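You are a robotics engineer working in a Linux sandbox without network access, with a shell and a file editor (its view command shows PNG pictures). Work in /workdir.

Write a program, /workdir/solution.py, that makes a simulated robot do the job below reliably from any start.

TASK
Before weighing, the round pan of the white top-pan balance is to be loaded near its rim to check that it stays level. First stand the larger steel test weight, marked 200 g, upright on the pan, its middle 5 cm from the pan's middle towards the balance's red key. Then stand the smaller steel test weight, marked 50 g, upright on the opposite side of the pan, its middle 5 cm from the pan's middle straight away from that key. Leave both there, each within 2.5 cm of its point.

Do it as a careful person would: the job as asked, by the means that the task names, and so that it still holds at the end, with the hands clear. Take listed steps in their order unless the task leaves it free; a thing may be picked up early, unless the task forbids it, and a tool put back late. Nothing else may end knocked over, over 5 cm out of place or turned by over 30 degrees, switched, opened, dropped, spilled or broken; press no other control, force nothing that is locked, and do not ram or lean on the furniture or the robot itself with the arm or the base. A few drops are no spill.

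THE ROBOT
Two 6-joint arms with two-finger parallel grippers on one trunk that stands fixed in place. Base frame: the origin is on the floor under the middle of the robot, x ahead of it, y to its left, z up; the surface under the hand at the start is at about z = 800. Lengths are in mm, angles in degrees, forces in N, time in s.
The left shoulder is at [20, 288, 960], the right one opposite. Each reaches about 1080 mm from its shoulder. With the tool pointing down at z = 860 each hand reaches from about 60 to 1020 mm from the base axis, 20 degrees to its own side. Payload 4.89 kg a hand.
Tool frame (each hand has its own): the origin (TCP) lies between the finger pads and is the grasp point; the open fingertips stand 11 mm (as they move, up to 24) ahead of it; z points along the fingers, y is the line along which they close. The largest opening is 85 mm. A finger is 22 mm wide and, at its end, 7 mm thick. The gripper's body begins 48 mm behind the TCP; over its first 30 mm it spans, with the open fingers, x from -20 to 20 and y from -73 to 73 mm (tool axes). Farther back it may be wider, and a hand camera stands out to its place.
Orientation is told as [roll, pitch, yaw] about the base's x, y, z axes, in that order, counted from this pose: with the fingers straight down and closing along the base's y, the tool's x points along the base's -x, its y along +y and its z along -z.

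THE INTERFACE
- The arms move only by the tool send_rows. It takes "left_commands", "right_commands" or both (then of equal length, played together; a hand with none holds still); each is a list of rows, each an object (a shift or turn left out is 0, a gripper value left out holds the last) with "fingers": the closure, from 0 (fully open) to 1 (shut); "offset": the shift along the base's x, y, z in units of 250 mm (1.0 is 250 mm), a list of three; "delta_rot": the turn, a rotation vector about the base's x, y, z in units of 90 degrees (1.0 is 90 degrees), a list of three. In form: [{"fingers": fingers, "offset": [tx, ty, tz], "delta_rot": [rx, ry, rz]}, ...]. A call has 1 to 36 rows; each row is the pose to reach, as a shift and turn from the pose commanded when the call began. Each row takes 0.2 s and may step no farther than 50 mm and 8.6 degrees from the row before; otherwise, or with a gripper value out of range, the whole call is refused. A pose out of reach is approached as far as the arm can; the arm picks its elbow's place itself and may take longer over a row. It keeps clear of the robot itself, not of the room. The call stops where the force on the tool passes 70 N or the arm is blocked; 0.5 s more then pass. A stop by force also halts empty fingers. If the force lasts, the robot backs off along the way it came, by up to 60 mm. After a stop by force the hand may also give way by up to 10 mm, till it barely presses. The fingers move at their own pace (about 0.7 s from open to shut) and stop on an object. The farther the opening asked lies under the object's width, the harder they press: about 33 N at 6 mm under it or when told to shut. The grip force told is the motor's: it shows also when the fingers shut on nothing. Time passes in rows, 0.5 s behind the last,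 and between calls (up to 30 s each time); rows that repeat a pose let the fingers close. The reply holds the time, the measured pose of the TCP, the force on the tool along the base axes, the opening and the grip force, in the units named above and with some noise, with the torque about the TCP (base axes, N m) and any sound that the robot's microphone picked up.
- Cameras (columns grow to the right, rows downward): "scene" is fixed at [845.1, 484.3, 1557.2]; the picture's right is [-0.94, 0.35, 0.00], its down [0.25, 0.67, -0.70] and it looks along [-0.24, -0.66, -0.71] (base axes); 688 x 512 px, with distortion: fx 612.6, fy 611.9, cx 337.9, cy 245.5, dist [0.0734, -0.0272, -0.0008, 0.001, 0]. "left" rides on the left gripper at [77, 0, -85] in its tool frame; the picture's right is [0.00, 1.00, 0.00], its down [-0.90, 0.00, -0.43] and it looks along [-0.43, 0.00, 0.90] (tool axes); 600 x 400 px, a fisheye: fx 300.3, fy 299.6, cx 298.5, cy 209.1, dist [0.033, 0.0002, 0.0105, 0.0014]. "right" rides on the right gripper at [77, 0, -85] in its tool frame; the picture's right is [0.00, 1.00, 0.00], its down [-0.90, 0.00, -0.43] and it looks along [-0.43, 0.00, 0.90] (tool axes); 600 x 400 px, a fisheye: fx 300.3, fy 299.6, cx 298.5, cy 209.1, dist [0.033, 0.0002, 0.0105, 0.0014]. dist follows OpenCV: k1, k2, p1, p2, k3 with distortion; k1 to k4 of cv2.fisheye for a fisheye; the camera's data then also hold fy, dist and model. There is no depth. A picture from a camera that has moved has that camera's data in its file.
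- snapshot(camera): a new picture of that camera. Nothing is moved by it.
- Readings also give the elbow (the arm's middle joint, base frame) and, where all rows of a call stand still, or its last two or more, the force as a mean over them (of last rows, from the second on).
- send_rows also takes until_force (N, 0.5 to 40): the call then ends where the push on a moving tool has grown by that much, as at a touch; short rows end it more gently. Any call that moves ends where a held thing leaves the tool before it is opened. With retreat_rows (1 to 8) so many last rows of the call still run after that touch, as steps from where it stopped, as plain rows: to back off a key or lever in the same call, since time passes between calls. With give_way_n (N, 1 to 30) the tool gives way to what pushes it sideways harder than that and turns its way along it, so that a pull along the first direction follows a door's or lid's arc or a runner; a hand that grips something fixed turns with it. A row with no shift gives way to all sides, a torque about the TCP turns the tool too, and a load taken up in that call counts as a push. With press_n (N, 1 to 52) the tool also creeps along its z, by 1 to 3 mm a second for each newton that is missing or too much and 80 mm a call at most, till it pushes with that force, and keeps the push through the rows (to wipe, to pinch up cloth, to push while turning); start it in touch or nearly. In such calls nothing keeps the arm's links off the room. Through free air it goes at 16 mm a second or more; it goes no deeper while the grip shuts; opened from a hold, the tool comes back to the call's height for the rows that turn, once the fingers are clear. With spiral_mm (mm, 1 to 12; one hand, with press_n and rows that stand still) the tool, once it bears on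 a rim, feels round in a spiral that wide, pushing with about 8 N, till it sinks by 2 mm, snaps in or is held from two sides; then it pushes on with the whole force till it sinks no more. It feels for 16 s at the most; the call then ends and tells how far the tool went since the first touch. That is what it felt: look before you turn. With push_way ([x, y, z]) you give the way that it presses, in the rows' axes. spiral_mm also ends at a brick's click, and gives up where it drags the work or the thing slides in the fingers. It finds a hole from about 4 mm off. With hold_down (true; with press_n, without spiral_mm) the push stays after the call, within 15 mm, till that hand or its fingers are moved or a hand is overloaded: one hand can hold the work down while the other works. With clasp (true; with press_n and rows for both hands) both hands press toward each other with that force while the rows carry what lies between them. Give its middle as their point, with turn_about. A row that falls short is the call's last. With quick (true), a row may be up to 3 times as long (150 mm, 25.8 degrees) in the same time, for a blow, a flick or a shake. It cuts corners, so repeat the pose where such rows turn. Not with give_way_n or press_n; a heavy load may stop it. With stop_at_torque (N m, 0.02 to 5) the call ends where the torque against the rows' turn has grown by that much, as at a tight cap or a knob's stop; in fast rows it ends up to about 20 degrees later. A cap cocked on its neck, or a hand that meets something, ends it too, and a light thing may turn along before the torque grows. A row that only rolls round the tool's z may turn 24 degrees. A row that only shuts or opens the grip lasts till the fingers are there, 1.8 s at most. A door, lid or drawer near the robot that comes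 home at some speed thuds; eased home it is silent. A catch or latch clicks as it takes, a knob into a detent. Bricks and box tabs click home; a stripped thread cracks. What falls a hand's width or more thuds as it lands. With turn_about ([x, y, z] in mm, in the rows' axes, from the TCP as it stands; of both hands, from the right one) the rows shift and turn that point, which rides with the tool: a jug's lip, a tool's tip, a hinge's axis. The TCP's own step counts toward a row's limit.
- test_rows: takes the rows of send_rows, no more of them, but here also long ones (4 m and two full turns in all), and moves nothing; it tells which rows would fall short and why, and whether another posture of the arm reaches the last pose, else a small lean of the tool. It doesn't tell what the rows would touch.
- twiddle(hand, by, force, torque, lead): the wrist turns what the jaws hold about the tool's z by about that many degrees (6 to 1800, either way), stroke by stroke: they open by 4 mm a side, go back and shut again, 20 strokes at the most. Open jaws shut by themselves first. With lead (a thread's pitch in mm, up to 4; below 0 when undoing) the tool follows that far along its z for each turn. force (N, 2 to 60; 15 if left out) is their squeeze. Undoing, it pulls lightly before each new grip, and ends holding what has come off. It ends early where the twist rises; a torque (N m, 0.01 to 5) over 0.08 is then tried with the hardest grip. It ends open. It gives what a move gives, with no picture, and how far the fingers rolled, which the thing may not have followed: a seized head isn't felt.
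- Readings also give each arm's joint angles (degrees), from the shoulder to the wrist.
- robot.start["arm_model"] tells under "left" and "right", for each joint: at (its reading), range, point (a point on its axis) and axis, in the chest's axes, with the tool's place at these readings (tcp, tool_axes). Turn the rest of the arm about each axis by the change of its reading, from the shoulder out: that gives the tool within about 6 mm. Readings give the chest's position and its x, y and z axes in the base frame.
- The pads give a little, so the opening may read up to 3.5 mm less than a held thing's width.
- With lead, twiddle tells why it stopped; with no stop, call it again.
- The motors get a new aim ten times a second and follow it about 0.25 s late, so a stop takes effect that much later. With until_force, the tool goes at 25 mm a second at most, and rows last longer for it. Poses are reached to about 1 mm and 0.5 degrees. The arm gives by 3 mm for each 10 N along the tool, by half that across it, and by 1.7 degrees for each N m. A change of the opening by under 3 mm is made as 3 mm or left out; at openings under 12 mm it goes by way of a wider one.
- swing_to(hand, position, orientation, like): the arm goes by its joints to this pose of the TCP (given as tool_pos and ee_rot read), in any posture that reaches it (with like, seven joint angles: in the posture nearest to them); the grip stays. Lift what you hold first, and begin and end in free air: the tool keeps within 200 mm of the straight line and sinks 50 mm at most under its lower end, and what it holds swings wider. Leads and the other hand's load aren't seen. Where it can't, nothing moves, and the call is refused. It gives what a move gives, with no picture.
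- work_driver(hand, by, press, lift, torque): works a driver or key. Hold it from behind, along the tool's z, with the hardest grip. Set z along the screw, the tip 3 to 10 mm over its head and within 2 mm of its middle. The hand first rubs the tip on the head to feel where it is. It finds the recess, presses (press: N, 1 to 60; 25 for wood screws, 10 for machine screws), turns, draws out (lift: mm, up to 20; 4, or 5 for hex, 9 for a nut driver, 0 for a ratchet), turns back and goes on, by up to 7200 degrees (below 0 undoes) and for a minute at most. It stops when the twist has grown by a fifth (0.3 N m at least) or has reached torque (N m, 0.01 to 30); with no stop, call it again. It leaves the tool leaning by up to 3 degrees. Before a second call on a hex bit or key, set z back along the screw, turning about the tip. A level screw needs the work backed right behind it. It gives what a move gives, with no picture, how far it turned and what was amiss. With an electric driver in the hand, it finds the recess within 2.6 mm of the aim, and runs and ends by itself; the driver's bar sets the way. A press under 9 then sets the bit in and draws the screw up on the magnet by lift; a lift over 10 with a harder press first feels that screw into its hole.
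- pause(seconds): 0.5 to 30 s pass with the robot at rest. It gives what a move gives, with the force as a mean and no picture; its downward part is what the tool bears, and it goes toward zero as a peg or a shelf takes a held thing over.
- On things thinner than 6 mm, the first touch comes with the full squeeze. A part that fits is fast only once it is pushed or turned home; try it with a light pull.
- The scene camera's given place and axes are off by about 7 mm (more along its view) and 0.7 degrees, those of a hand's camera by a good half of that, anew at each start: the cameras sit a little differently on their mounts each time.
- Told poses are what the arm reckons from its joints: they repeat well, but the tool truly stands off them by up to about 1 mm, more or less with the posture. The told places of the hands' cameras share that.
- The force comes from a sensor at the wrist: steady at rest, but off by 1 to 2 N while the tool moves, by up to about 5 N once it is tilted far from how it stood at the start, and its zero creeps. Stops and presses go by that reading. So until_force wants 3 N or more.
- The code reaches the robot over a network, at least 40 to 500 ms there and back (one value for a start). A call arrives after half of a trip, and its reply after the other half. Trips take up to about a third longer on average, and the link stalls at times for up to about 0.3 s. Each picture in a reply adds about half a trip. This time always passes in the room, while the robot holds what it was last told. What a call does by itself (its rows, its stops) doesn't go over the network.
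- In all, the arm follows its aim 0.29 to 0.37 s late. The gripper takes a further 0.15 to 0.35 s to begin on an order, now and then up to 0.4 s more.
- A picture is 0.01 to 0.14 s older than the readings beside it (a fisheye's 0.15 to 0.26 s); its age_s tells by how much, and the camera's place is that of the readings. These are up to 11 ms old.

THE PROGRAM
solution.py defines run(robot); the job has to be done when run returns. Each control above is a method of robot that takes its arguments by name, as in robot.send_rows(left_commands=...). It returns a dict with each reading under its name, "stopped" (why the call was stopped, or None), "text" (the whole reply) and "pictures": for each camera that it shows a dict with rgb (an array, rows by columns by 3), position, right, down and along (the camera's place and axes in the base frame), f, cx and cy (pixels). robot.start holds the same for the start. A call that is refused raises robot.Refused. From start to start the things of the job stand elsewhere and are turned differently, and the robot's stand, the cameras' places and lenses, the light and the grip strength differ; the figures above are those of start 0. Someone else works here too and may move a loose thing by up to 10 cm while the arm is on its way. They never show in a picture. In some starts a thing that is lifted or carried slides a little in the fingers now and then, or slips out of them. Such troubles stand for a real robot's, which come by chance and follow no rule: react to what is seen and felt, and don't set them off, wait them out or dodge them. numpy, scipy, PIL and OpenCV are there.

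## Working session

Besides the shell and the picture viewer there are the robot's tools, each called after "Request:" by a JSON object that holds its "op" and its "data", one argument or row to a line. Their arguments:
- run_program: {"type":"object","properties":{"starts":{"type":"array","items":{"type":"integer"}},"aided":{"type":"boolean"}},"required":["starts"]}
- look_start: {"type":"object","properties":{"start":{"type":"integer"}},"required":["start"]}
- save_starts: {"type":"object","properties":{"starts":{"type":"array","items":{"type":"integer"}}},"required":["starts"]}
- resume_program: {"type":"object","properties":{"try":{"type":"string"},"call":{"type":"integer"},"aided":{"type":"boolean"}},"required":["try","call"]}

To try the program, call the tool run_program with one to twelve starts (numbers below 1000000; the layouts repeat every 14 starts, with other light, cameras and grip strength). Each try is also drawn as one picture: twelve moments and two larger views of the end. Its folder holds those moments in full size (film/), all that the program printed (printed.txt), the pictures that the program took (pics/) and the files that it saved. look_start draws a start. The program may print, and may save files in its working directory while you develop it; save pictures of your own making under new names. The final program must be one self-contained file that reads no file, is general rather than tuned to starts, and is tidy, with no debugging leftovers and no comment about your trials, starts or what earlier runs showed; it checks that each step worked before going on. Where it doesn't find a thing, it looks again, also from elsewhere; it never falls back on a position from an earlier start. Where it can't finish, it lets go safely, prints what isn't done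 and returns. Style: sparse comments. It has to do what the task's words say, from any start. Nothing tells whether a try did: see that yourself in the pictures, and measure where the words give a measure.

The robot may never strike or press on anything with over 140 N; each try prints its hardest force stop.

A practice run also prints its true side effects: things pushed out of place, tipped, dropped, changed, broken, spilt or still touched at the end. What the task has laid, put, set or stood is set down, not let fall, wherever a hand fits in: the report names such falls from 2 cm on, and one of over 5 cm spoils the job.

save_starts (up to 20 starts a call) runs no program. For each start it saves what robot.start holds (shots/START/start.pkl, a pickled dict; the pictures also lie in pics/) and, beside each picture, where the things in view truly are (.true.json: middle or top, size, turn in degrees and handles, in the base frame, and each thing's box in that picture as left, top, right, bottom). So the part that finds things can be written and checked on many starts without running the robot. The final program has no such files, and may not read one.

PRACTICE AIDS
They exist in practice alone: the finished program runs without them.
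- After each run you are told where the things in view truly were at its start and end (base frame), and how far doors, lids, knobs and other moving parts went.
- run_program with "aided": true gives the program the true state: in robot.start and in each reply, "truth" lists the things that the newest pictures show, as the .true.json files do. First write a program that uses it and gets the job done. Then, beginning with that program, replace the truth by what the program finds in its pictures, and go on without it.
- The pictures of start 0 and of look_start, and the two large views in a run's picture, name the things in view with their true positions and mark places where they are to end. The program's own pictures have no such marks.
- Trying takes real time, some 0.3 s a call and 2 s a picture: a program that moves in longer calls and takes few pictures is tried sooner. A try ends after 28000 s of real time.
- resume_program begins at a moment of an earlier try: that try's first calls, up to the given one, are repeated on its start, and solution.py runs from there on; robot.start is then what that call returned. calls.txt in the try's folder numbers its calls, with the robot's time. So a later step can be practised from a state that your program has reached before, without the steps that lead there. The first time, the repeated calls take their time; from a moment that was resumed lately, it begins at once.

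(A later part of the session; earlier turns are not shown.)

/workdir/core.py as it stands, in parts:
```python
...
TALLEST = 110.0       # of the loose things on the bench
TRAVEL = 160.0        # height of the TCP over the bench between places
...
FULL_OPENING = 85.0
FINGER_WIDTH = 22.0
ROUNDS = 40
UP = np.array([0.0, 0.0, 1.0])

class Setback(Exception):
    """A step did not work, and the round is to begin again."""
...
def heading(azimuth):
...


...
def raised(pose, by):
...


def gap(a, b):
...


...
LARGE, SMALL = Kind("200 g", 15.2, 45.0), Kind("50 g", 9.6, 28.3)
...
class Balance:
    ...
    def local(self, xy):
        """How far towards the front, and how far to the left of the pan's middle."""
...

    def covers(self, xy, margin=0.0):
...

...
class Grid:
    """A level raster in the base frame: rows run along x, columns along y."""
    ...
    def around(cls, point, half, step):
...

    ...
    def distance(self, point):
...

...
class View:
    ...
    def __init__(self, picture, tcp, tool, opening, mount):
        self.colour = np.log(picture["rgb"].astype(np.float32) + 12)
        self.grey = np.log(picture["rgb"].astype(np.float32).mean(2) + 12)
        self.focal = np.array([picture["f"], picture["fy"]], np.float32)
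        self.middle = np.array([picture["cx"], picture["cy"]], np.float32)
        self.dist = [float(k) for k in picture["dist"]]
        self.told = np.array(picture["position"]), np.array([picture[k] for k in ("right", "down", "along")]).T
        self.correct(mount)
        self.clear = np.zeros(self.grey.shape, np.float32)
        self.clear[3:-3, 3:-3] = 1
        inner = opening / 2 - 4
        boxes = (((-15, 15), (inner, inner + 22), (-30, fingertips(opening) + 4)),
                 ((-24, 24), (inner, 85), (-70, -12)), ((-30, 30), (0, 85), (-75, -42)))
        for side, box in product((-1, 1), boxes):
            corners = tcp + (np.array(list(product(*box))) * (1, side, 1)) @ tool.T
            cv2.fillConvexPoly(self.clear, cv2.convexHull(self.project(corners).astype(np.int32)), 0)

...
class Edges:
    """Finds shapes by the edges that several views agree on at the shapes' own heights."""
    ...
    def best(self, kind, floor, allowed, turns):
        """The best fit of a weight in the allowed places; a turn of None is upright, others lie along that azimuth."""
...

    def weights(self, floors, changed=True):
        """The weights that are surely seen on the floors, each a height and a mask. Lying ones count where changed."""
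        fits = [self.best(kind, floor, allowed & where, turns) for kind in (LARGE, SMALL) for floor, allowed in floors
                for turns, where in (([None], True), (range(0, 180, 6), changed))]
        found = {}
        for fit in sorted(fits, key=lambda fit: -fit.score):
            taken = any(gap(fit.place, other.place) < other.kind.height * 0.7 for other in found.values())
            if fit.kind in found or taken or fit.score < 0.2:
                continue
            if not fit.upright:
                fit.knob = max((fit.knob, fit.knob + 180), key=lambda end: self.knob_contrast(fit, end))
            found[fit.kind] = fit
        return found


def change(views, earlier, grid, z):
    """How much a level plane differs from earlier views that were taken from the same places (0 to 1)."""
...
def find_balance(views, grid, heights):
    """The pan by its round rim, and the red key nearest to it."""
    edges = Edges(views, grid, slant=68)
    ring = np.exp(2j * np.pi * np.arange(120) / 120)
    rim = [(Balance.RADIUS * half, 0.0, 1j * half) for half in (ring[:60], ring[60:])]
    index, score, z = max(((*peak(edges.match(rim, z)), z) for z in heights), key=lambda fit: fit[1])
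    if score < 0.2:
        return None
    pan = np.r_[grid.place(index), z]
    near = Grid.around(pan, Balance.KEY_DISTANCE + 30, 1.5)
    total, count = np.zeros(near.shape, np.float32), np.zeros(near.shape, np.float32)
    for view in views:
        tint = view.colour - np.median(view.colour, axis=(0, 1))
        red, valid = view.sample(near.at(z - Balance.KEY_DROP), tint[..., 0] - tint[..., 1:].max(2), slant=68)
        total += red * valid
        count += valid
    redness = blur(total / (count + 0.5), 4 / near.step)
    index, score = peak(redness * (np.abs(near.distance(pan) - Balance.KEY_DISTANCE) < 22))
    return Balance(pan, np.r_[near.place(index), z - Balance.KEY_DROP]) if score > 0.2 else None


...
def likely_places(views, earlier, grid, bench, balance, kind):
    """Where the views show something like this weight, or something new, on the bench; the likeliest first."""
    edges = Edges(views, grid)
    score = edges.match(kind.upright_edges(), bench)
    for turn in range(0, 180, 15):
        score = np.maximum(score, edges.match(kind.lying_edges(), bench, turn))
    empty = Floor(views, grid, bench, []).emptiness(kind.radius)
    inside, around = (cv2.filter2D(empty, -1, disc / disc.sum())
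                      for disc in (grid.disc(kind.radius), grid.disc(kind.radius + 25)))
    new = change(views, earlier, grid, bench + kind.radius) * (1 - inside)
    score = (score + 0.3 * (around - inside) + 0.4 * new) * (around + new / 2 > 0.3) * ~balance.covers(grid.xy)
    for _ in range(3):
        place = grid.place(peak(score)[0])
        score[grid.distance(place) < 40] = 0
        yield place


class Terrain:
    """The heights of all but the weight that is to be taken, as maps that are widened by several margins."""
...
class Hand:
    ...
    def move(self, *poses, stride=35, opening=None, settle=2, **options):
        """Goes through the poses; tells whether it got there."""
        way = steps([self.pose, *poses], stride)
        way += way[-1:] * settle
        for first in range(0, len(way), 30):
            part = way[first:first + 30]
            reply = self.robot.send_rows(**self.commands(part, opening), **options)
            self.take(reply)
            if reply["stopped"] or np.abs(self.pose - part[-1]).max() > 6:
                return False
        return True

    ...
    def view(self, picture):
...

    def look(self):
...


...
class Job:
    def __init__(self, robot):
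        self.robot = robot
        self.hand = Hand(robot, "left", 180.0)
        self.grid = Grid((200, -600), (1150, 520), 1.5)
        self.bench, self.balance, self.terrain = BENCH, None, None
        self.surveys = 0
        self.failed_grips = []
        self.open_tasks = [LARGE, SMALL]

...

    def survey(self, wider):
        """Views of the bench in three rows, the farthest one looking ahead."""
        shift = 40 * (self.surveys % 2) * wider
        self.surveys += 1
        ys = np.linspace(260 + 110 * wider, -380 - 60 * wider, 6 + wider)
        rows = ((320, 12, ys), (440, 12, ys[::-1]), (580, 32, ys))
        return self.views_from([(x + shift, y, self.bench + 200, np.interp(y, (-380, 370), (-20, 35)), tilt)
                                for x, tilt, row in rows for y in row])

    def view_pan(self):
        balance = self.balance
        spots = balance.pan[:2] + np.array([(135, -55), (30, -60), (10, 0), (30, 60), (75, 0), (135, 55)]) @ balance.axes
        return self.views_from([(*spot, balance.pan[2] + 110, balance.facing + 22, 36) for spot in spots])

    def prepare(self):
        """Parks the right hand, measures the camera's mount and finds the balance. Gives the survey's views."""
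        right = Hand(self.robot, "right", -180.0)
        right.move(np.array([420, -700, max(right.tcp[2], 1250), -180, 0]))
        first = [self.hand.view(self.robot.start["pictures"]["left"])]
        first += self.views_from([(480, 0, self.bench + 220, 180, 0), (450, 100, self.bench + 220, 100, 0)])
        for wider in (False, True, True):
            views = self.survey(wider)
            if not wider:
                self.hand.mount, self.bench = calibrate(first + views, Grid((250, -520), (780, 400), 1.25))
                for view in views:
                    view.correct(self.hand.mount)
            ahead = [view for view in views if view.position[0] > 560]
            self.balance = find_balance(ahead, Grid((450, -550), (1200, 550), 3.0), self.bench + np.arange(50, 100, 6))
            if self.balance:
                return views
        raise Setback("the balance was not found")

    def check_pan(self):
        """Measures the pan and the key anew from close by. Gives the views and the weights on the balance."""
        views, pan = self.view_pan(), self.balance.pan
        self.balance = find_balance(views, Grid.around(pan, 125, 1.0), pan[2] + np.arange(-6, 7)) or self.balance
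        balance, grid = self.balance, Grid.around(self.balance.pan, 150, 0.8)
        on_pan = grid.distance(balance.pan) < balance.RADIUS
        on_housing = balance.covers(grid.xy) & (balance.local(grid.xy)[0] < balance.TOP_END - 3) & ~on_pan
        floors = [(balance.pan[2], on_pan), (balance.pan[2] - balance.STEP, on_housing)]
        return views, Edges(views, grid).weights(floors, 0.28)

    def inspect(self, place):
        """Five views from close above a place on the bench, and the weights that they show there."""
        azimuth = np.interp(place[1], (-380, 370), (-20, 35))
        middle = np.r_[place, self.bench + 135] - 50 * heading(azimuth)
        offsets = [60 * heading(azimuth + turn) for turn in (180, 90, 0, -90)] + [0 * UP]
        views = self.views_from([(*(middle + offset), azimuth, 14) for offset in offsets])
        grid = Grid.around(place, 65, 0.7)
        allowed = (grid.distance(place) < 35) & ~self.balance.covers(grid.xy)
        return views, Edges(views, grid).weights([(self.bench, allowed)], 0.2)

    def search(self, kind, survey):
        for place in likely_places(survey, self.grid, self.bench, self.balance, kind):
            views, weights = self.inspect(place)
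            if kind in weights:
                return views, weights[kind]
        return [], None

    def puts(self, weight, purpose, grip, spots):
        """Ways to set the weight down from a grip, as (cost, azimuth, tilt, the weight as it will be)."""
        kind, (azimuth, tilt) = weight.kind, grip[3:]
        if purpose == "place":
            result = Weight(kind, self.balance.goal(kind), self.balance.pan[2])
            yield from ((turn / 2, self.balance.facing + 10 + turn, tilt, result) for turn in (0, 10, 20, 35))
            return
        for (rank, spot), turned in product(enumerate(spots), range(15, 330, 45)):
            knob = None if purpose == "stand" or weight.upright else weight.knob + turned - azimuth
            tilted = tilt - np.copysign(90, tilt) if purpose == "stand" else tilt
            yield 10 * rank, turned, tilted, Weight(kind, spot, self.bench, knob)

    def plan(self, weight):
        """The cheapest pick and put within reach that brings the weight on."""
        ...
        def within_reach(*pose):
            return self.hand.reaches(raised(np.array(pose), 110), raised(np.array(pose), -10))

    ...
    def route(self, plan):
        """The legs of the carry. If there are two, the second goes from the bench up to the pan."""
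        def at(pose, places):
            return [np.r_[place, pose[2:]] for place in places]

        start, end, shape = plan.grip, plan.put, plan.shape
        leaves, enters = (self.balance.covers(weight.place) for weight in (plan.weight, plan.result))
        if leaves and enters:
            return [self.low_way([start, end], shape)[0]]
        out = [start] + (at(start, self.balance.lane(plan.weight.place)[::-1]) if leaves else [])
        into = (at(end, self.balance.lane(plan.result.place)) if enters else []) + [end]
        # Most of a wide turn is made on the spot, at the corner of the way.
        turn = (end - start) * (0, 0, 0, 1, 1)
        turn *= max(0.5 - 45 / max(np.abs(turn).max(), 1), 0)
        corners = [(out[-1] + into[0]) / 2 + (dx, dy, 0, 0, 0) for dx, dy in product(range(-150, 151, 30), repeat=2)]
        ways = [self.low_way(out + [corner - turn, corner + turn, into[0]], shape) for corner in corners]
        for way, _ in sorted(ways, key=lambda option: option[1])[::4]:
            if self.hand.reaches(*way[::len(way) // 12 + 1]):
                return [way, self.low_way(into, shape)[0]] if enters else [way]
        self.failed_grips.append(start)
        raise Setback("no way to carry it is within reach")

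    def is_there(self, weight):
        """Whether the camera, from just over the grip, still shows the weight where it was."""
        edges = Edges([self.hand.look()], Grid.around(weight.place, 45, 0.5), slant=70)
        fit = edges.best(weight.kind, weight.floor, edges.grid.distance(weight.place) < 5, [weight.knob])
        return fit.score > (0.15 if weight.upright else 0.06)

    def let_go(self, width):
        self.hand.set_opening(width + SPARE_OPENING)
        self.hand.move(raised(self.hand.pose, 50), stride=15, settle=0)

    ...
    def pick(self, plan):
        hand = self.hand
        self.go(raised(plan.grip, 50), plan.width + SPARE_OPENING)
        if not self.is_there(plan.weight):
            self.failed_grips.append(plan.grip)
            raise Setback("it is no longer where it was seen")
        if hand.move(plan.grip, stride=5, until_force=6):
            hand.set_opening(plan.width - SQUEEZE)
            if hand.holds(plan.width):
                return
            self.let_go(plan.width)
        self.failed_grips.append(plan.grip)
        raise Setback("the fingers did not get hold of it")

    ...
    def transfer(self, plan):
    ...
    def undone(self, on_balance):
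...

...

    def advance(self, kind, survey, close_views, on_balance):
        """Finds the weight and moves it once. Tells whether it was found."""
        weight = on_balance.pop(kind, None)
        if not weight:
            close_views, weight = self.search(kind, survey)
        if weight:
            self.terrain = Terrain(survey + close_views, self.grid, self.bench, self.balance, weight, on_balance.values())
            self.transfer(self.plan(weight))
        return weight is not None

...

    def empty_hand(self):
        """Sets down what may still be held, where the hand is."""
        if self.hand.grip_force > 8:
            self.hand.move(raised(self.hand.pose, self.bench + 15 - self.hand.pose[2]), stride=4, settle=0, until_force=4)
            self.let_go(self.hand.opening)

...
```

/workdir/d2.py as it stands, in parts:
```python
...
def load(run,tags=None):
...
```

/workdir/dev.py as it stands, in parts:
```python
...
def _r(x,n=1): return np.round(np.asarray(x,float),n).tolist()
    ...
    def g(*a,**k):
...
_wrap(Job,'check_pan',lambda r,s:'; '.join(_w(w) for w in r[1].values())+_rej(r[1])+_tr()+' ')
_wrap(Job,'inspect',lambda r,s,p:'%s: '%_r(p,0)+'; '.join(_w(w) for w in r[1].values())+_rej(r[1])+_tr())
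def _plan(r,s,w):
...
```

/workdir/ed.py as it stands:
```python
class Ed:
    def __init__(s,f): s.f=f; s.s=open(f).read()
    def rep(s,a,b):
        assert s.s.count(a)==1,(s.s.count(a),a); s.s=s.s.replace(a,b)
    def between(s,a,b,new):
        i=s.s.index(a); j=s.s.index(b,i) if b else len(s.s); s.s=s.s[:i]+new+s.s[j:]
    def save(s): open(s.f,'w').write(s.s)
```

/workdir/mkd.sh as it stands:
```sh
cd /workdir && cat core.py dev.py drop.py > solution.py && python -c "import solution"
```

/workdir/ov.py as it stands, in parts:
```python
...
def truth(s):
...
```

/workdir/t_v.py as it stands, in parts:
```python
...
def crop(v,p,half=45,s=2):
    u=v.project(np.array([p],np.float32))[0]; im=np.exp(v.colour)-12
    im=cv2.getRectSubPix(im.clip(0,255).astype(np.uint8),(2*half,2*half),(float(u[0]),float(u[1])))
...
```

```bash
cd /workdir && free -m | head -2; cat /sys/fs/cgroup/memory.max 2>/dev/null; python - <<'E'
from ed import Ed
e=Ed('core.py')
e.rep('''def weights(self, floors, changed=True):
        """The weights that are surely seen on the floors, each a height and a mask. Lying ones count where changed."""''','''def weights(self, floors, least, changed=True):
        """The weights seen on the floors, each a height and a mask. Lying ones count only where something changed."""''')
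e.rep("fit.score < 0.2:\n                continue","fit.score < least:\n                continue")
e.rep('''"""Where the views show something like this weight, or something new, on the bench; the likeliest first."""''','''"""Places on the bench that look like this weight, the likeliest first, and whether what is there is new."""''')
e.rep('''        score[grid.distance(place) < 40] = 0
        yield place
''','''        score[grid.distance(place) < 40] = 0
        yield place, new[grid.distance(place) < 15].max() > 0.4
''')
e.rep('''        for first in range(0, len(way), 30):
            part = way[first:first + 30]
''','''        for first in range(0, len(way), ROWS):
            part = way[first:first + ROWS]
''')
e.rep("ROUNDS = 40\n","ROWS = 24             # in one call, which so turns the hand by less than half a turn\nROUNDS = 40\n")
e.between("        self.surveys = 0\n","    def survey(","""        self.pan_poses, self.first_views = [], []
        self.surveys = 0
        self.failed_grips = []
        self.open_tasks = [LARGE, SMALL]

    def way_to(self, pose):
        \"\"\"The empty hand's way to a pose: over whatever stands in between, and with wide turns made near the robot.\"\"\"
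        start, end = (each if each[2] > self.bench + TALLEST + 20 else raised(each, self.bench + TRAVEL - each[2])
                      for each in (self.hand.pose, pose))
        turn = [np.array([450, 100, self.bench + TRAVEL, each[3], 5]) for each in (start, end)]
        return [start, *(turn if abs(end[3] - start[3]) > 90 else []), end, pose]

    def reaches(self, first, *others):
        return self.hand.reaches(*self.way_to(first), *others)

    def go(self, pose, opening=None):
        start, *way = self.way_to(pose)
        risen = start[2] <= self.hand.pose[2] or self.hand.move(start, settle=0)
        if not (risen and self.hand.move(*way, opening=opening, settle=1)):
            raise Setback("the hand did not get to its place")

    def views_from(self, poses):
        views = []
        for pose in np.array(poses, float):
            if self.reaches(pose):
                self.go(pose, FULL_OPENING)
                views.append(self.hand.look())
        if not views:
            raise Setback("no place to look from is within reach")
        return views

""")
e.between("    def view_pan(self):","    def prepare(self):","")
e.between("            if self.balance:\n                return views","    def puts(",'''            if self.balance:
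                break
        else:
            raise Setback("the balance was not found")
        spots = np.array([(135, -55), (30, -60), (10, 0), (30, 60), (75, 0), (135, 55)]) @ self.balance.axes
        self.pan_poses = [(*(self.balance.pan + (*spot, 110)), self.balance.facing + 22, 36) for spot in spots]
        return views

    def check_pan(self):
        """Measures the pan and the key anew from close by. Gives the views and the weights on the balance."""
        views, pan = self.views_from(self.pan_poses), self.balance.pan
        self.balance = find_balance(views, Grid.around(pan, 125, 1.0), pan[2] + np.arange(-6, 7)) or self.balance
        balance, grid = self.balance, Grid.around(self.balance.pan, 150, 0.8)
        on_pan = grid.distance(balance.pan) < balance.RADIUS
        on_housing = balance.covers(grid.xy) & (balance.local(grid.xy)[0] < balance.TOP_END - 3) & ~on_pan
        floors = [(balance.pan[2], on_pan), (balance.pan[2] - balance.STEP, on_housing)]
        changed = change(views, self.first_views, grid, balance.pan[2] + 6) > 0.4
        return views, Edges(views, grid).weights(floors, 0.18, changed)

    def inspect(self, place, is_new):
        """Five views from close above a place on the bench, and the weights that they show there."""
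        azimuth = np.interp(place[1], (-380, 370), (-20, 35))
        middle = np.r_[place, self.bench + 135] - 50 * heading(azimuth)
        offsets = [60 * heading(azimuth + turn) for turn in (180, 90, 0, -90)] + [0 * UP]
        views = self.views_from([(*(middle + offset), azimuth, 14) for offset in offsets])
        grid = Grid.around(place, 65, 0.7)
        allowed = (grid.distance(place) < 35) & ~self.balance.covers(grid.xy)
        return views, Edges(views, grid).weights([(self.bench, allowed)], 0.2 if is_new else 0.25)

    def search(self, kind, views):
        for place, is_new in likely_places(views, self.first_views, self.grid, self.bench, self.balance, kind):
            close_views, weights = self.inspect(place, is_new)
            if kind in weights:
                return close_views, weights[kind]
        return [], None

''')
e.rep("return self.hand.reaches(raised(np.array(pose), 110), raised(np.array(pose), -10))","return self.reaches(raised(np.array(pose), 110), raised(np.array(pose), -10))")
e.rep("if self.hand.reaches(*way[::len(way) // 12 + 1]):","if self.reaches(*way[::len(way) // 12 + 1]):")
e.between('    def is_there(','    def let_go(','''    def is_there(self, weight):
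        """Whether the camera, from just over the grip, still shows the upright weight where it was."""
        edges = Edges([self.hand.look()], Grid.around(weight.place, 45, 0.5), slant=70)
        return edges.best(weight.kind, weight.floor, edges.grid.distance(weight.place) < 5, [None]).score > 0.12

''')
e.rep("if not self.is_there(plan.weight):","if plan.weight.upright and not self.is_there(plan.weight):")
e.between('    def advance(','    def empty_hand(','''    def advance(self, kind, views, on_balance):
        """Finds the weight and moves it once. Tells whether it was found."""
        weight, close_views = on_balance.pop(kind, None), []
        if not weight:
            close_views, weight = self.search(kind, views)
        if weight:
            self.terrain = Terrain(views + close_views, self.grid, self.bench, self.balance, weight, on_balance.values())
            self.transfer(self.plan(weight))
        return weight is not None

    def work(self):
        """Moves the first weight that is not in place, till both are or nothing more can be done."""
        survey, misses = self.prepare(), 0
        for rounds_left in range(ROUNDS, -1, -1):
            try:
                pan_views, on_balance = self.check_pan()
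                self.open_tasks = self.undone(on_balance)
                if not self.open_tasks or not rounds_left or misses > 2:
                    return
                views = pan_views + (survey or self.survey(misses > 0))
                self.first_views = self.first_views or views
                misses = 0 if self.advance(self.open_tasks[0], views, on_balance) else misses + 1
            except (Setback, self.robot.Refused) as trouble:
                print(f"The {self.open_tasks[0].name} weight: {trouble}. Looking again.")
                self.empty_hand()
            survey = None

''')
e.save()
e=Ed('dev.py')
e.rep("lambda r,s,p:'%s: '%_r(p,0)","lambda r,s,p,n:'%s%s: '%(_r(p,0),' new' if n else '')")
e.save()
E
cat > t_i.py <<'E'
from d2 import *; import re,sys
for run in sys.argv[1:]:
    o=[]
    for v in load(run,['is_there']):
        if not v: continue
        d=min(v.truth,key=lambda d:C.gap(np.array(v.truth[d]['centre']),v.tcp)); T=v.truth[d]; p=np.array(T['centre'],float); k=C.LARGE if d==31 else C.SMALL
        if T['tilt']>10 or C.gap(p,v.tcp)>15: continue
        f=lambda p:C.Edges([v],g:=C.Grid.around(p,45,.5),slant=70).best(k,800,g.distance(p)<5,[None]).score
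        o.append('%.2f/%.2f/%.2f'%(f(p),f(p+[0,12,0]),f(p+[0,50,0])))
    print(run,*o)
E
python t_i.py runs/010_* runs/011_start35 runs/009_start1; sh mkd.sh
```

```text
               total        used        free      shared  buff/cache   available
Mem:            3984         335        3606          13         262        3649
runs/010_start20 0.48/0.04/0.01 0.36/0.05/0.00
runs/010_start21 0.42/0.13/0.01 0.36/0.04/0.02
runs/010_start22 0.40/0.09/0.01 0.40/0.05/0.01
runs/010_start23 0.37/0.04/0.01 0.36/0.04/0.01
runs/010_start24 0.34/0.03/0.03 0.31/0.09/0.02
runs/010_start25 0.36/0.03/0.01 0.35/0.03/0.01 0.36/0.03/0.01
runs/010_start26 0.41/0.04/0.02 0.41/0.03/0.01
runs/010_start27 0.38/0.06/0.02 0.35/0.02/0.02
runs/011_start35 0.46/0.13/0.02 0.47/0.02/0.03 0.40/0.13/0.02 0.42/0.08/0.01 0.44/0.07/0.01 0.47/0.03/0.02 0.42/0.05/0.01
runs/009_start1 0.43/0.07/0.02 0.32/0.05/0.03 0.38/0.02/0.01 0.32/0.02/0.01 0.33/0.02/0.01 0.31/0.02/0.02
```

```bash
cd /workdir && python - <<'E'
from ed import Ed
e=Ed('core.py')
e.rep(".score > 0.12",".score > 0.16")
e.rep('''        self.colour = np.log(picture["rgb"].astype(np.float32) + 12)
        self.grey = np.log(picture["rgb"].astype(np.float32).mean(2) + 12)
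''','''        self.rgb = picture["rgb"]
        self.grey = np.log(self.rgb.astype(np.float32).mean(2) + 12)
''')
e.rep('''        tint = view.colour - np.median(view.colour, axis=(0, 1))
''','''        tint = np.log(view.rgb.astype(np.float32) + 12)
        tint -= np.median(tint, axis=(0, 1))
''')
e.save()
E
sed -i 's/im=np.exp(v.colour)-12/im=v.rgb/' t_v.py; sh mkd.sh
```

```text
(no output)
```

Request:
{"op": "run_program", "data": {
  "starts": [28,30,31,34],
  "aided": true
}}

```text
start 28: the program ran to its end; ended at 1149 s after 876 calls; force stops 0; side effects: none; picture: runs/013_start28/film.png
truly, at the start (base frame, mm): test weight middle [560.0, -128.0, 822.0], turned 4.0 degrees; top pan balance pan top [820.0, 100.0, 872.0], turned -90.0 degrees; test weight middle [456.0, -245.0, 814.0], turned -8.0 degrees; acidity meter electrode holder middle [804.0, -283.0, 1052.0], slid to 0.1 (shut 0.0, open 110.0); mortar middle [610.0, 270.0, 832.0], turned -90.0 degrees; top pan balance power key middle [661.0, 165.0, 839.0], slid to -0.0 (shut 0.0, open 3.0); top pan balance tare key middle [661.0, 100.0, 839.0], slid to -0.0 (shut 0.0, open 3.0); glass beaker middle [645.0, -310.0, 836.0], turned -90.0 degrees; glass beaker middle [645.0, -220.0, 836.0], turned -90.0 degrees; sample bottle cap middle [635.0, -40.0, 897.0], turned -90.0 degrees; tag printer print key middle [740.0, 385.0, 890.0], slid to -0.0 (shut 0.0, open 3.0); glass beaker middle [660.0, -400.0, 847.0], turned -90.0 degrees; glass beaker middle [645.0, -130.0, 836.0], turned -90.0 degrees; top pan balance cal key middle [661.0, 35.0, 839.0], slid to -0.0 (shut 0.0, open 3.0); pestle middle [553.0, 430.0, 817.0], turned -82.0 degrees; acidity meter cal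 key middle [742.0, -190.0, 842.0], slid to -0.0 (shut 0.0, open 3.0)
truly, at the end (base frame, mm): test weight middle [774.0, 121.0, 894.0], turned 0.0 degrees; top pan balance pan top [820.0, 100.0, 872.0], turned -90.0 degrees; test weight middle [864.0, 83.0, 886.0], turned 66.0 degrees; top pan balance power key middle [661.0, 165.0, 839.0], slid to -0.0 (shut 0.0, open 3.0); top pan balance tare key middle [661.0, 100.0, 839.0], slid to -0.0 (shut 0.0, open 3.0); mortar middle [610.0, 270.0, 832.0], turned -90.0 degrees; sample bottle cap middle [635.0, -40.0, 897.0], turned -90.0 degrees; top pan balance cal key middle [661.0, 35.0, 839.0], slid to -0.0 (shut 0.0, open 3.0); sample bottle middle [635.0, -40.0, 851.0], turned -90.0 degrees; pestle middle [553.0, 430.0, 817.0], turned -82.0 degrees; top pan balance middle [780.0, 100.0, 836.0], turned -90.0 degrees; tag printer print key middle [740.0, 385.0, 890.0], slid to -0.0 (shut 0.0, open 3.0); glass beaker middle [645.0, -130.0, 836.0], turned -90.0 degrees; burette stopcock middle [720.0, -844.0, 1000.0], turned to 0.0 degrees (shut 0.0, open 90.0); acidity meter power key middle [742.0, -110.0, 842.0], slid to -0.0 (shut 0.0, open 3.0); tag printer power key middle [740.0, 460.0, 890.0], slid to -0.0 (shut 0.0, open 3.0)
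truly, parts that move: acidity meter electrode holder slides from 0 (shut) to 110 (open) mm: 0.1 at the start, 0.1 to 0.1 on the way, 0.1 at the end; top pan balance power key slides from 0 (shut) to 3 (open) mm: -0 at the start, -0 to -0 on the way, -0 at the end; top pan balance tare key slides from 0 (shut) to 3 (open) mm: -0 at the start, -0 to -0 on the way, -0 at the end; tag printer print key slides from 0 (shut) to 3 (open) mm: -0 at the start, -0 to -0 on the way, -0 at the end; top pan balance cal key slides from 0 (shut) to 3 (open) mm: -0 at the start, -0 to -0 on the way, -0 at the end; acidity meter cal key slides from 0 (shut) to 3 (open) mm: -0 at the start, -0 to -0 on the way, -0 at the end; tag printer power key slides from 0 (shut) to 3 (open) mm: -0 at the start, -0 to -0 on the way, -0 at the end; burette stopcock turns from 0 (shut) to 90 (open) degrees: 0 at the start, 0 to 0 on the way, 0 at the end
The 200 g weight: dropped on purpose. Looking again.
The 50 g weight: it slipped out of the fingers. Looking again.
The 50 g weight: it slipped out of the fingers. Looking again.
The 50 g weight: dropped on purpose. Looking again.
The 50 g weight: dropped on purpose. Looking again.
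Both weights stand at their points on the pan.

start 30: the program ran to its end; ended at 4246 s after 3895 calls; force stops 0; side effects: weight tipped; picture: runs/013_start30/film.png
truly, at the start (base frame, mm): test weight middle [487.0, -138.0, 822.0], turned -110.0 degrees; top pan balance pan top [820.0, 50.0, 872.0], turned -90.0 degrees; test weight middle [581.0, 29.0, 814.0], turned 160.0 degrees; acidity meter electrode holder middle [804.0, -333.0, 1052.0], slid to 0.1 (shut 0.0, open 110.0); glass beaker middle [645.0, -270.0, 836.0], turned -90.0 degrees; glass beaker middle [645.0, -360.0, 836.0], turned -90.0 degrees; sample bottle cap middle [635.0, -90.0, 897.0], turned -90.0 degrees; glass beaker middle [645.0, -180.0, 836.0], turned -90.0 degrees; acidity meter cal key middle [742.0, -240.0, 842.0], slid to -0.0 (shut 0.0, open 3.0); glass beaker middle [660.0, -450.0, 847.0], turned -90.0 degrees; tag printer print key middle [740.0, 335.0, 890.0], slid to -0.0 (shut 0.0, open 3.0); acidity meter read key middle [742.0, -200.0, 842.0], slid to -0.0 (shut 0.0, open 3.0); mortar middle [610.0, 220.0, 832.0], turned -90.0 degrees; acidity meter power key middle [742.0, -160.0, 842.0], slid to -0.0 (shut 0.0, open 3.0); tag printer power key middle [740.0, 410.0, 890.0], slid to -0.0 (shut 0.0, open 3.0); sample bottle middle [635.0, -90.0, 851.0], turned -90.0 degrees
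truly, at the end (base frame, mm): test weight middle [773.0, 68.0, 894.0], turned -57.0 degrees; top pan balance pan top [820.0, 50.0, 872.0], turned -90.0 degrees; test weight middle [517.0, 58.0, 810.0], turned -31.0 degrees; mortar middle [610.0, 220.0, 832.0], turned -90.0 degrees; top pan balance power key middle [661.0, 115.0, 839.0], slid to -0.0 (shut 0.0, open 3.0); top pan balance tare key middle [661.0, 50.0, 839.0], slid to -0.0 (shut 0.0, open 3.0); sample bottle cap middle [635.0, -90.0, 897.0], turned -90.0 degrees; top pan balance cal key middle [661.0, -15.0, 839.0], slid to -0.0 (shut 0.0, open 3.0); pestle middle [553.0, 380.0, 817.0], turned -82.0 degrees; sample bottle middle [635.0, -90.0, 851.0], turned -90.0 degrees; tag printer print key middle [740.0, 335.0, 890.0], slid to -0.0 (shut 0.0, open 3.0); top pan balance middle [780.0, 50.0, 836.0], turned -90.0 degrees; tag printer power key middle [740.0, 410.0, 890.0], slid to -0.0 (shut 0.0, open 3.0); glass beaker middle [645.0, -180.0, 836.0], turned -90.0 degrees; tag printer lid middle [835.0, 370.0, 921.0], turned to -0.0 degrees (shut 0.0, open 100.0); tag printer middle [773.0, 370.0, 848.0], turned -90.0 degrees
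truly, parts that move: acidity meter electrode holder slides from 0 (shut) to 110 (open) mm: 0.1 at the start, 0.1 to 0.1 on the way, 0.1 at the end; acidity meter cal key slides from 0 (shut) to 3 (open) mm: -0 at the start, -0 to -0 on the way, -0 at the end; tag printer print key slides from 0 (shut) to 3 (open) mm: -0 at the start, -0 to -0 on the way, -0 at the end; acidity meter read key slides from 0 (shut) to 3 (open) mm: -0 at the start, -0 to -0 on the way, -0 at the end; acidity meter power key slides from 0 (shut) to 3 (open) mm: -0 at the start, -0 to -0 on the way, -0 at the end; tag printer power key slides from 0 (shut) to 3 (open) mm: -0 at the start, -0 to -0 on the way, -0 at the end; pellet press pump lever turns from 0 (shut) to 28 (open) degrees: -0 at the start, -0 to -0 on the way, -0 at the end; tag printer lid turns from 0 (shut) to 100 (open) degrees: -0 at the start, -0 to -0 on the way, -0 at the end
The 200 g weight: dropped on purpose. Looking again.
The 50 g weight: dropped on purpose. Looking again.
The 50 g weight: dropped on purpose. Looking again.
Not done: the 50 g weight was not seen standing at its point on the pan.

start 31: the program ran to its end; ended at 2517 s after 2412 calls; force stops 7, the hardest at 77 N; side effects: weight tipped; weight on the floor; tagger was pushed out of place; mortar was pushed out of place; pestle was pushed out of place; tagger plug was pushed out of place; picture: runs/013_start31/film.png
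truly, at the start (base frame, mm): test weight middle [478.0, -162.0, 822.0], turned 13.0 degrees; top pan balance pan top [870.0, 0.0, 872.0], turned -90.0 degrees; test weight middle [490.0, -104.0, 814.0], turned -93.0 degrees; mortar middle [660.0, 170.0, 832.0], turned -90.0 degrees; tag printer print key middle [790.0, 285.0, 890.0], slid to -0.0 (shut 0.0, open 3.0); top pan balance power key middle [711.0, 65.0, 839.0], slid to -0.0 (shut 0.0, open 3.0); pestle middle [603.0, 330.0, 817.0], turned -82.0 degrees; acidity meter electrode holder middle [854.0, -383.0, 1052.0], slid to 0.1 (shut 0.0, open 110.0); tag printer power key middle [790.0, 360.0, 890.0], slid to -0.0 (shut 0.0, open 3.0); glass beaker middle [695.0, -410.0, 836.0], turned -90.0 degrees; glass beaker middle [695.0, -320.0, 836.0], turned -90.0 degrees; top pan balance tare key middle [711.0, 0.0, 839.0], slid to -0.0 (shut 0.0, open 3.0); tag printer lid middle [885.0, 320.0, 921.0], turned to -0.0 degrees (shut 0.0, open 100.0); glass beaker middle [710.0, -500.0, 847.0], turned -90.0 degrees; sample bottle cap middle [685.0, -140.0, 897.0], turned -90.0 degrees; tag printer middle [823.0, 320.0, 848.0], turned -90.0 degrees
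truly, at the end (base frame, mm): test weight middle [825.0, 18.0, 894.0], turned -55.0 degrees; top pan balance pan top [870.0, 0.0, 872.0], turned -90.0 degrees; tag printer power key middle [497.0, 137.0, 890.0], slid to -0.0 (shut 0.0, open 3.0); tag printer lid middle [578.0, 200.0, 921.0], turned to -0.0 degrees (shut 0.0, open 100.0); tag printer print key middle [563.0, 100.0, 890.0], slid to -0.0 (shut 0.0, open 3.0); tag printer middle [548.0, 146.0, 848.0], turned -29.0 degrees; mortar middle [633.0, 20.0, 832.0], turned -108.0 degrees; tag printer plug middle [681.0, 255.0, 832.0], turned -14.0 degrees; top pan balance power key middle [711.0, 65.0, 839.0], slid to -0.0 (shut 0.0, open 3.0); tag printer cord middle [683.0, 310.0, 825.0]; top pan balance tare key middle [711.0, 0.0, 839.0], slid to -0.0 (shut 0.0, open 3.0); top pan balance cal key middle [711.0, -65.0, 839.0], slid to -0.0 (shut 0.0, open 3.0); sample bottle cap middle [685.0, -140.0, 897.0], turned -90.0 degrees; lab towel middle [486.0, 467.0, 801.0], its own corners [[392.0, 607.0, 802.0], [399.0, 331.0, 802.0], [572.0, 331.0, 801.0], [565.0, 606.0, 801.0]], 100% lying open; sample bottle middle [685.0, -140.0, 851.0], turned -90.0 degrees; top pan balance middle [830.0, 0.0, 836.0], turned -90.0 degrees
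truly, parts that move: tag printer print key slides from 0 (shut) to 3 (open) mm: -0 at the start, -0 to -0 on the way, -0 at the end; top pan balance power key slides from 0 (shut) to 3 (open) mm: -0 at the start, -0 to -0 on the way, -0 at the end; acidity meter electrode holder slides from 0 (shut) to 110 (open) mm: 0.1 at the start, 0.1 to 0.1 on the way, 0.1 at the end; tag printer power key slides from 0 (shut) to 3 (open) mm: -0 at the start, -0 to -0 on the way, -0 at the end; top pan balance tare key slides from 0 (shut) to 3 (open) mm: -0 at the start, -0 to -0 on the way, -0 at the end; tag printer lid turns from 0 (shut) to 100 (open) degrees: -0 at the start, -0 to -0 on the way, -0 at the end; pellet press pump lever turns from 0 (shut) to 28 (open) degrees: -0 at the start, -0 to -0 on the way, -0 at the end; top pan balance cal key slides from 0 (shut) to 3 (open) mm: -0 at the start, -0 to -0 on the way, -0 at the end
n.
The 50 g weight: no place to look from is within reach. Looking again.
The 50 g weight: no place to look from is within reach. Looking again.
The 50 g weight: the hand did not get to its place. Looking again.
The 50 g weight: the hand did not get to its place. Looking again.
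The 50 g weight: the hand did not get to its place. Looking again.
The 50 g weight: no place to look from is within reach. Looking again.
The 50 g weight: the hand did not get to its place. Looking again.
The 50 g weight: the hand did not get to its place. Looking again.
The 50 g weight: the hand did not get to its place. Looking again.
The 50 g weight: the hand did not get to its place. Looking again.
The 50 g weight: the hand did not get to its place. Looking again.
The 50 g weight: the hand did not get to its place. Looking again.
The 50 g weight: the hand did not get to its place. Looking again.
The 50 g weight: the hand did not get to its place. Looking again.
The 50 g weight: the hand did not get to its place. Looking again.
The 50 g weight: the hand did not get to its place. Looking again.
The 50 g weight: the hand did not get to its place. Looking again.
The 50 g weight: the hand did not get to its place. Looking again.
The 50 g weight: the hand did not get to its place. Looking again.
The 50 g weight: the hand did not get to its place. Looking again.
The 50 g weight: the hand did not get to its place. Looking again.
The 50 g weight: the hand did not get to its place. Looking again.
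The 50 g weight: the hand did not get to its place. Looking again.
The 50 g weight: the hand did not get to its place. Looking again.
The 50 g weight: the hand did not get to its place. Looking again.
The 50 g weight: the hand did not get to its place. Looking again.
The 50 g weight: the hand did not get to its place. Looking again.
The 50 g weight: the hand did not get to its place. Looking again.
The 50 g weight: the hand did not get to its place. Looking again.
The 50 g weight: the hand did not get to its place. Looking again.
The 50 g weight: the hand did not get to its place. Looking again.
The 50 g weight: the hand did not get to its place. Looking again.
The 50 g weight: the hand did not get to its place. Looking again.
The 50 g weight: the hand did not get to its place. Looking again.
The 50 g weight: the hand did not get to its place. Looking again.
The 50 g weight: the hand did not get to its place. Looking again.
Not done: the 50 g weight was not seen standing at its point on the pan.

start 34: the program ran to its end; ended at 629 s after 809 calls; force stops 0; side effects: weight tipped; weight was dropped, not set down; test weight was let fall 4 cm into its place; picture: runs/013_start34/film.png
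truly, at the start (base frame, mm): test weight middle [514.0, -54.0, 822.0], turned -130.0 degrees; top pan balance pan top [870.0, 0.0, 872.0], turned -90.0 degrees; test weight middle [644.0, -239.0, 814.0], turned 91.0 degrees; acidity meter electrode holder middle [854.0, -383.0, 1052.0], slid to 0.1 (shut 0.0, open 110.0); mortar middle [660.0, 170.0, 832.0], turned -90.0 degrees; glass beaker middle [695.0, -320.0, 836.0], turned -90.0 degrees; sample bottle cap middle [685.0, -140.0, 897.0], turned -90.0 degrees; glass beaker middle [695.0, -410.0, 836.0], turned -90.0 degrees; top pan balance power key middle [711.0, 65.0, 839.0], slid to -0.0 (shut 0.0, open 3.0); glass beaker middle [695.0, -230.0, 836.0], turned -90.0 degrees; top pan balance tare key middle [711.0, 0.0, 839.0], slid to -0.0 (shut 0.0, open 3.0); glass beaker middle [710.0, -500.0, 847.0], turned -90.0 degrees; tag printer print key middle [790.0, 285.0, 890.0], slid to -0.0 (shut 0.0, open 3.0); acidity meter cal key middle [792.0, -290.0, 842.0], slid to -0.0 (shut 0.0, open 3.0); pestle middle [603.0, 330.0, 817.0], turned -82.0 degrees; sample bottle middle [685.0, -140.0, 851.0], turned -90.0 degrees
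truly, at the end (base frame, mm): test weight middle [823.0, 19.0, 894.0], turned -55.0 degrees; top pan balance pan top [870.0, 0.0, 872.0], turned -90.0 degrees; test weight middle [767.0, -134.0, 810.0], turned 31.0 degrees; sample bottle cap middle [678.0, -142.0, 897.0], turned -91.0 degrees; acidity meter power key middle [792.0, -210.0, 842.0], slid to -0.0 (shut 0.0, open 3.0); sample bottle middle [678.0, -142.0, 851.0], turned -91.0 degrees; top pan balance cal key middle [711.0, -65.0, 839.0], slid to -0.0 (shut 0.0, open 3.0); acidity meter read key middle [792.0, -250.0, 842.0], slid to -0.0 (shut 0.0, open 3.0); glass beaker middle [695.0, -230.0, 836.0], turned -90.0 degrees; top pan balance tare key middle [711.0, 0.0, 839.0], slid to -0.0 (shut 0.0, open 3.0); top pan balance middle [830.0, 0.0, 836.0], turned -90.0 degrees; acidity meter cal key middle [792.0, -290.0, 842.0], slid to -0.0 (shut 0.0, open 3.0); acidity meter middle [850.0, -310.0, 947.0], turned -90.0 degrees; top pan balance power key middle [711.0, 65.0, 839.0], slid to -0.0 (shut 0.0, open 3.0); glass beaker middle [695.0, -320.0, 836.0], turned -90.0 degrees; glass beaker middle [695.0, -410.0, 836.0], turned -90.0 degrees
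truly, parts that move: acidity meter electrode holder slides from 0 (shut) to 110 (open) mm: 0.1 at the start, 0.1 to 0.1 on the way, 0.1 at the end; top pan balance power key slides from 0 (shut) to 3 (open) mm: -0 at the start, -0 to -0 on the way, -0 at the end; top pan balance tare key slides from 0 (shut) to 3 (open) mm: -0 at the start, -0 to -0 on the way, -0 at the end; tag printer print key slides from 0 (shut) to 3 (open) mm: -0 at the start, -0 to -0 on the way, -0 at the end; acidity meter cal key slides from 0 (shut) to 3 (open) mm: -0 at the start, -0 to -0 on the way, -0 at the end; top pan balance cal key slides from 0 (shut) to 3 (open) mm: -0 at the start, -0 to -0 on the way, -0 at the end; tag printer power key slides from 0 (shut) to 3 (open) mm: -0 at the start, -0 to -0 on the way, -0 at the end; tag printer lid turns from 0 (shut) to 100 (open) degrees: -0 at the start, -0 to -0 on the way, -0 at the end
ok from is within reach. Looking again.
The 50 g weight: no place to look from is within reach. Looking again.
The 50 g weight: no place to look from is within reach. Looking again.
The 50 g weight: no place to look from is within reach. Looking again.
The 50 g weight: no place to look from is within reach. Looking again.
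The 50 g weight: no place to look from is within reach. Looking again.
The 50 g weight: no place to look from is within reach. Looking again.
The 50 g weight: no place to look from is within reach. Looking again.
The 50 g weight: no place to look from is within reach. Looking again.
The 50 g weight: no place to look from is within reach. Looking again.
The 50 g weight: no place to look from is within reach. Looking again.
The 50 g weight: no place to look from is within reach. Looking again.
The 50 g weight: no place to look from is within reach. Looking again.
The 50 g weight: no place to look from is within reach. Looking again.
The 50 g weight: no place to look from is within reach. Looking again.
The 50 g weight: no place to look from is within reach. Looking again.
The 50 g weight: no place to look from is within reach. Looking again.
The 50 g weight: no place to look from is within reach. Looking again.
The 50 g weight: no place to look from is within reach. Looking again.
The 50 g weight: no place to look from is within reach. Looking again.
The 50 g weight: no place to look from is within reach. Looking again.
The 50 g weight: no place to look from is within reach. Looking again.
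The 50 g weight: no place to look from is within reach. Looking again.
The 50 g weight: no place to look from is within reach. Looking again.
The 50 g weight: no place to look from is within reach. Looking again.
The 50 g weight: no place to look from is within reach. Looking again.
The 50 g weight: no place to look from is within reach. Looking again.
The 50 g weight: no place to look from is within reach. Looking again.
The 50 g weight: no place to look from is within reach. Looking again.
The 50 g weight: no place to look from is within reach. Looking again.
The 50 g weight: no place to look from is within reach. Looking again.
The 50 g weight: no place to look from is within reach. Looking again.
The 50 g weight: no place to look from is within reach. Looking again.
The 50 g weight: no place to look from is within reach. Looking again.
Stopped: the hand did not get to its place.
Not done: the 50 g weight was not seen standing at its point on the pan.
```

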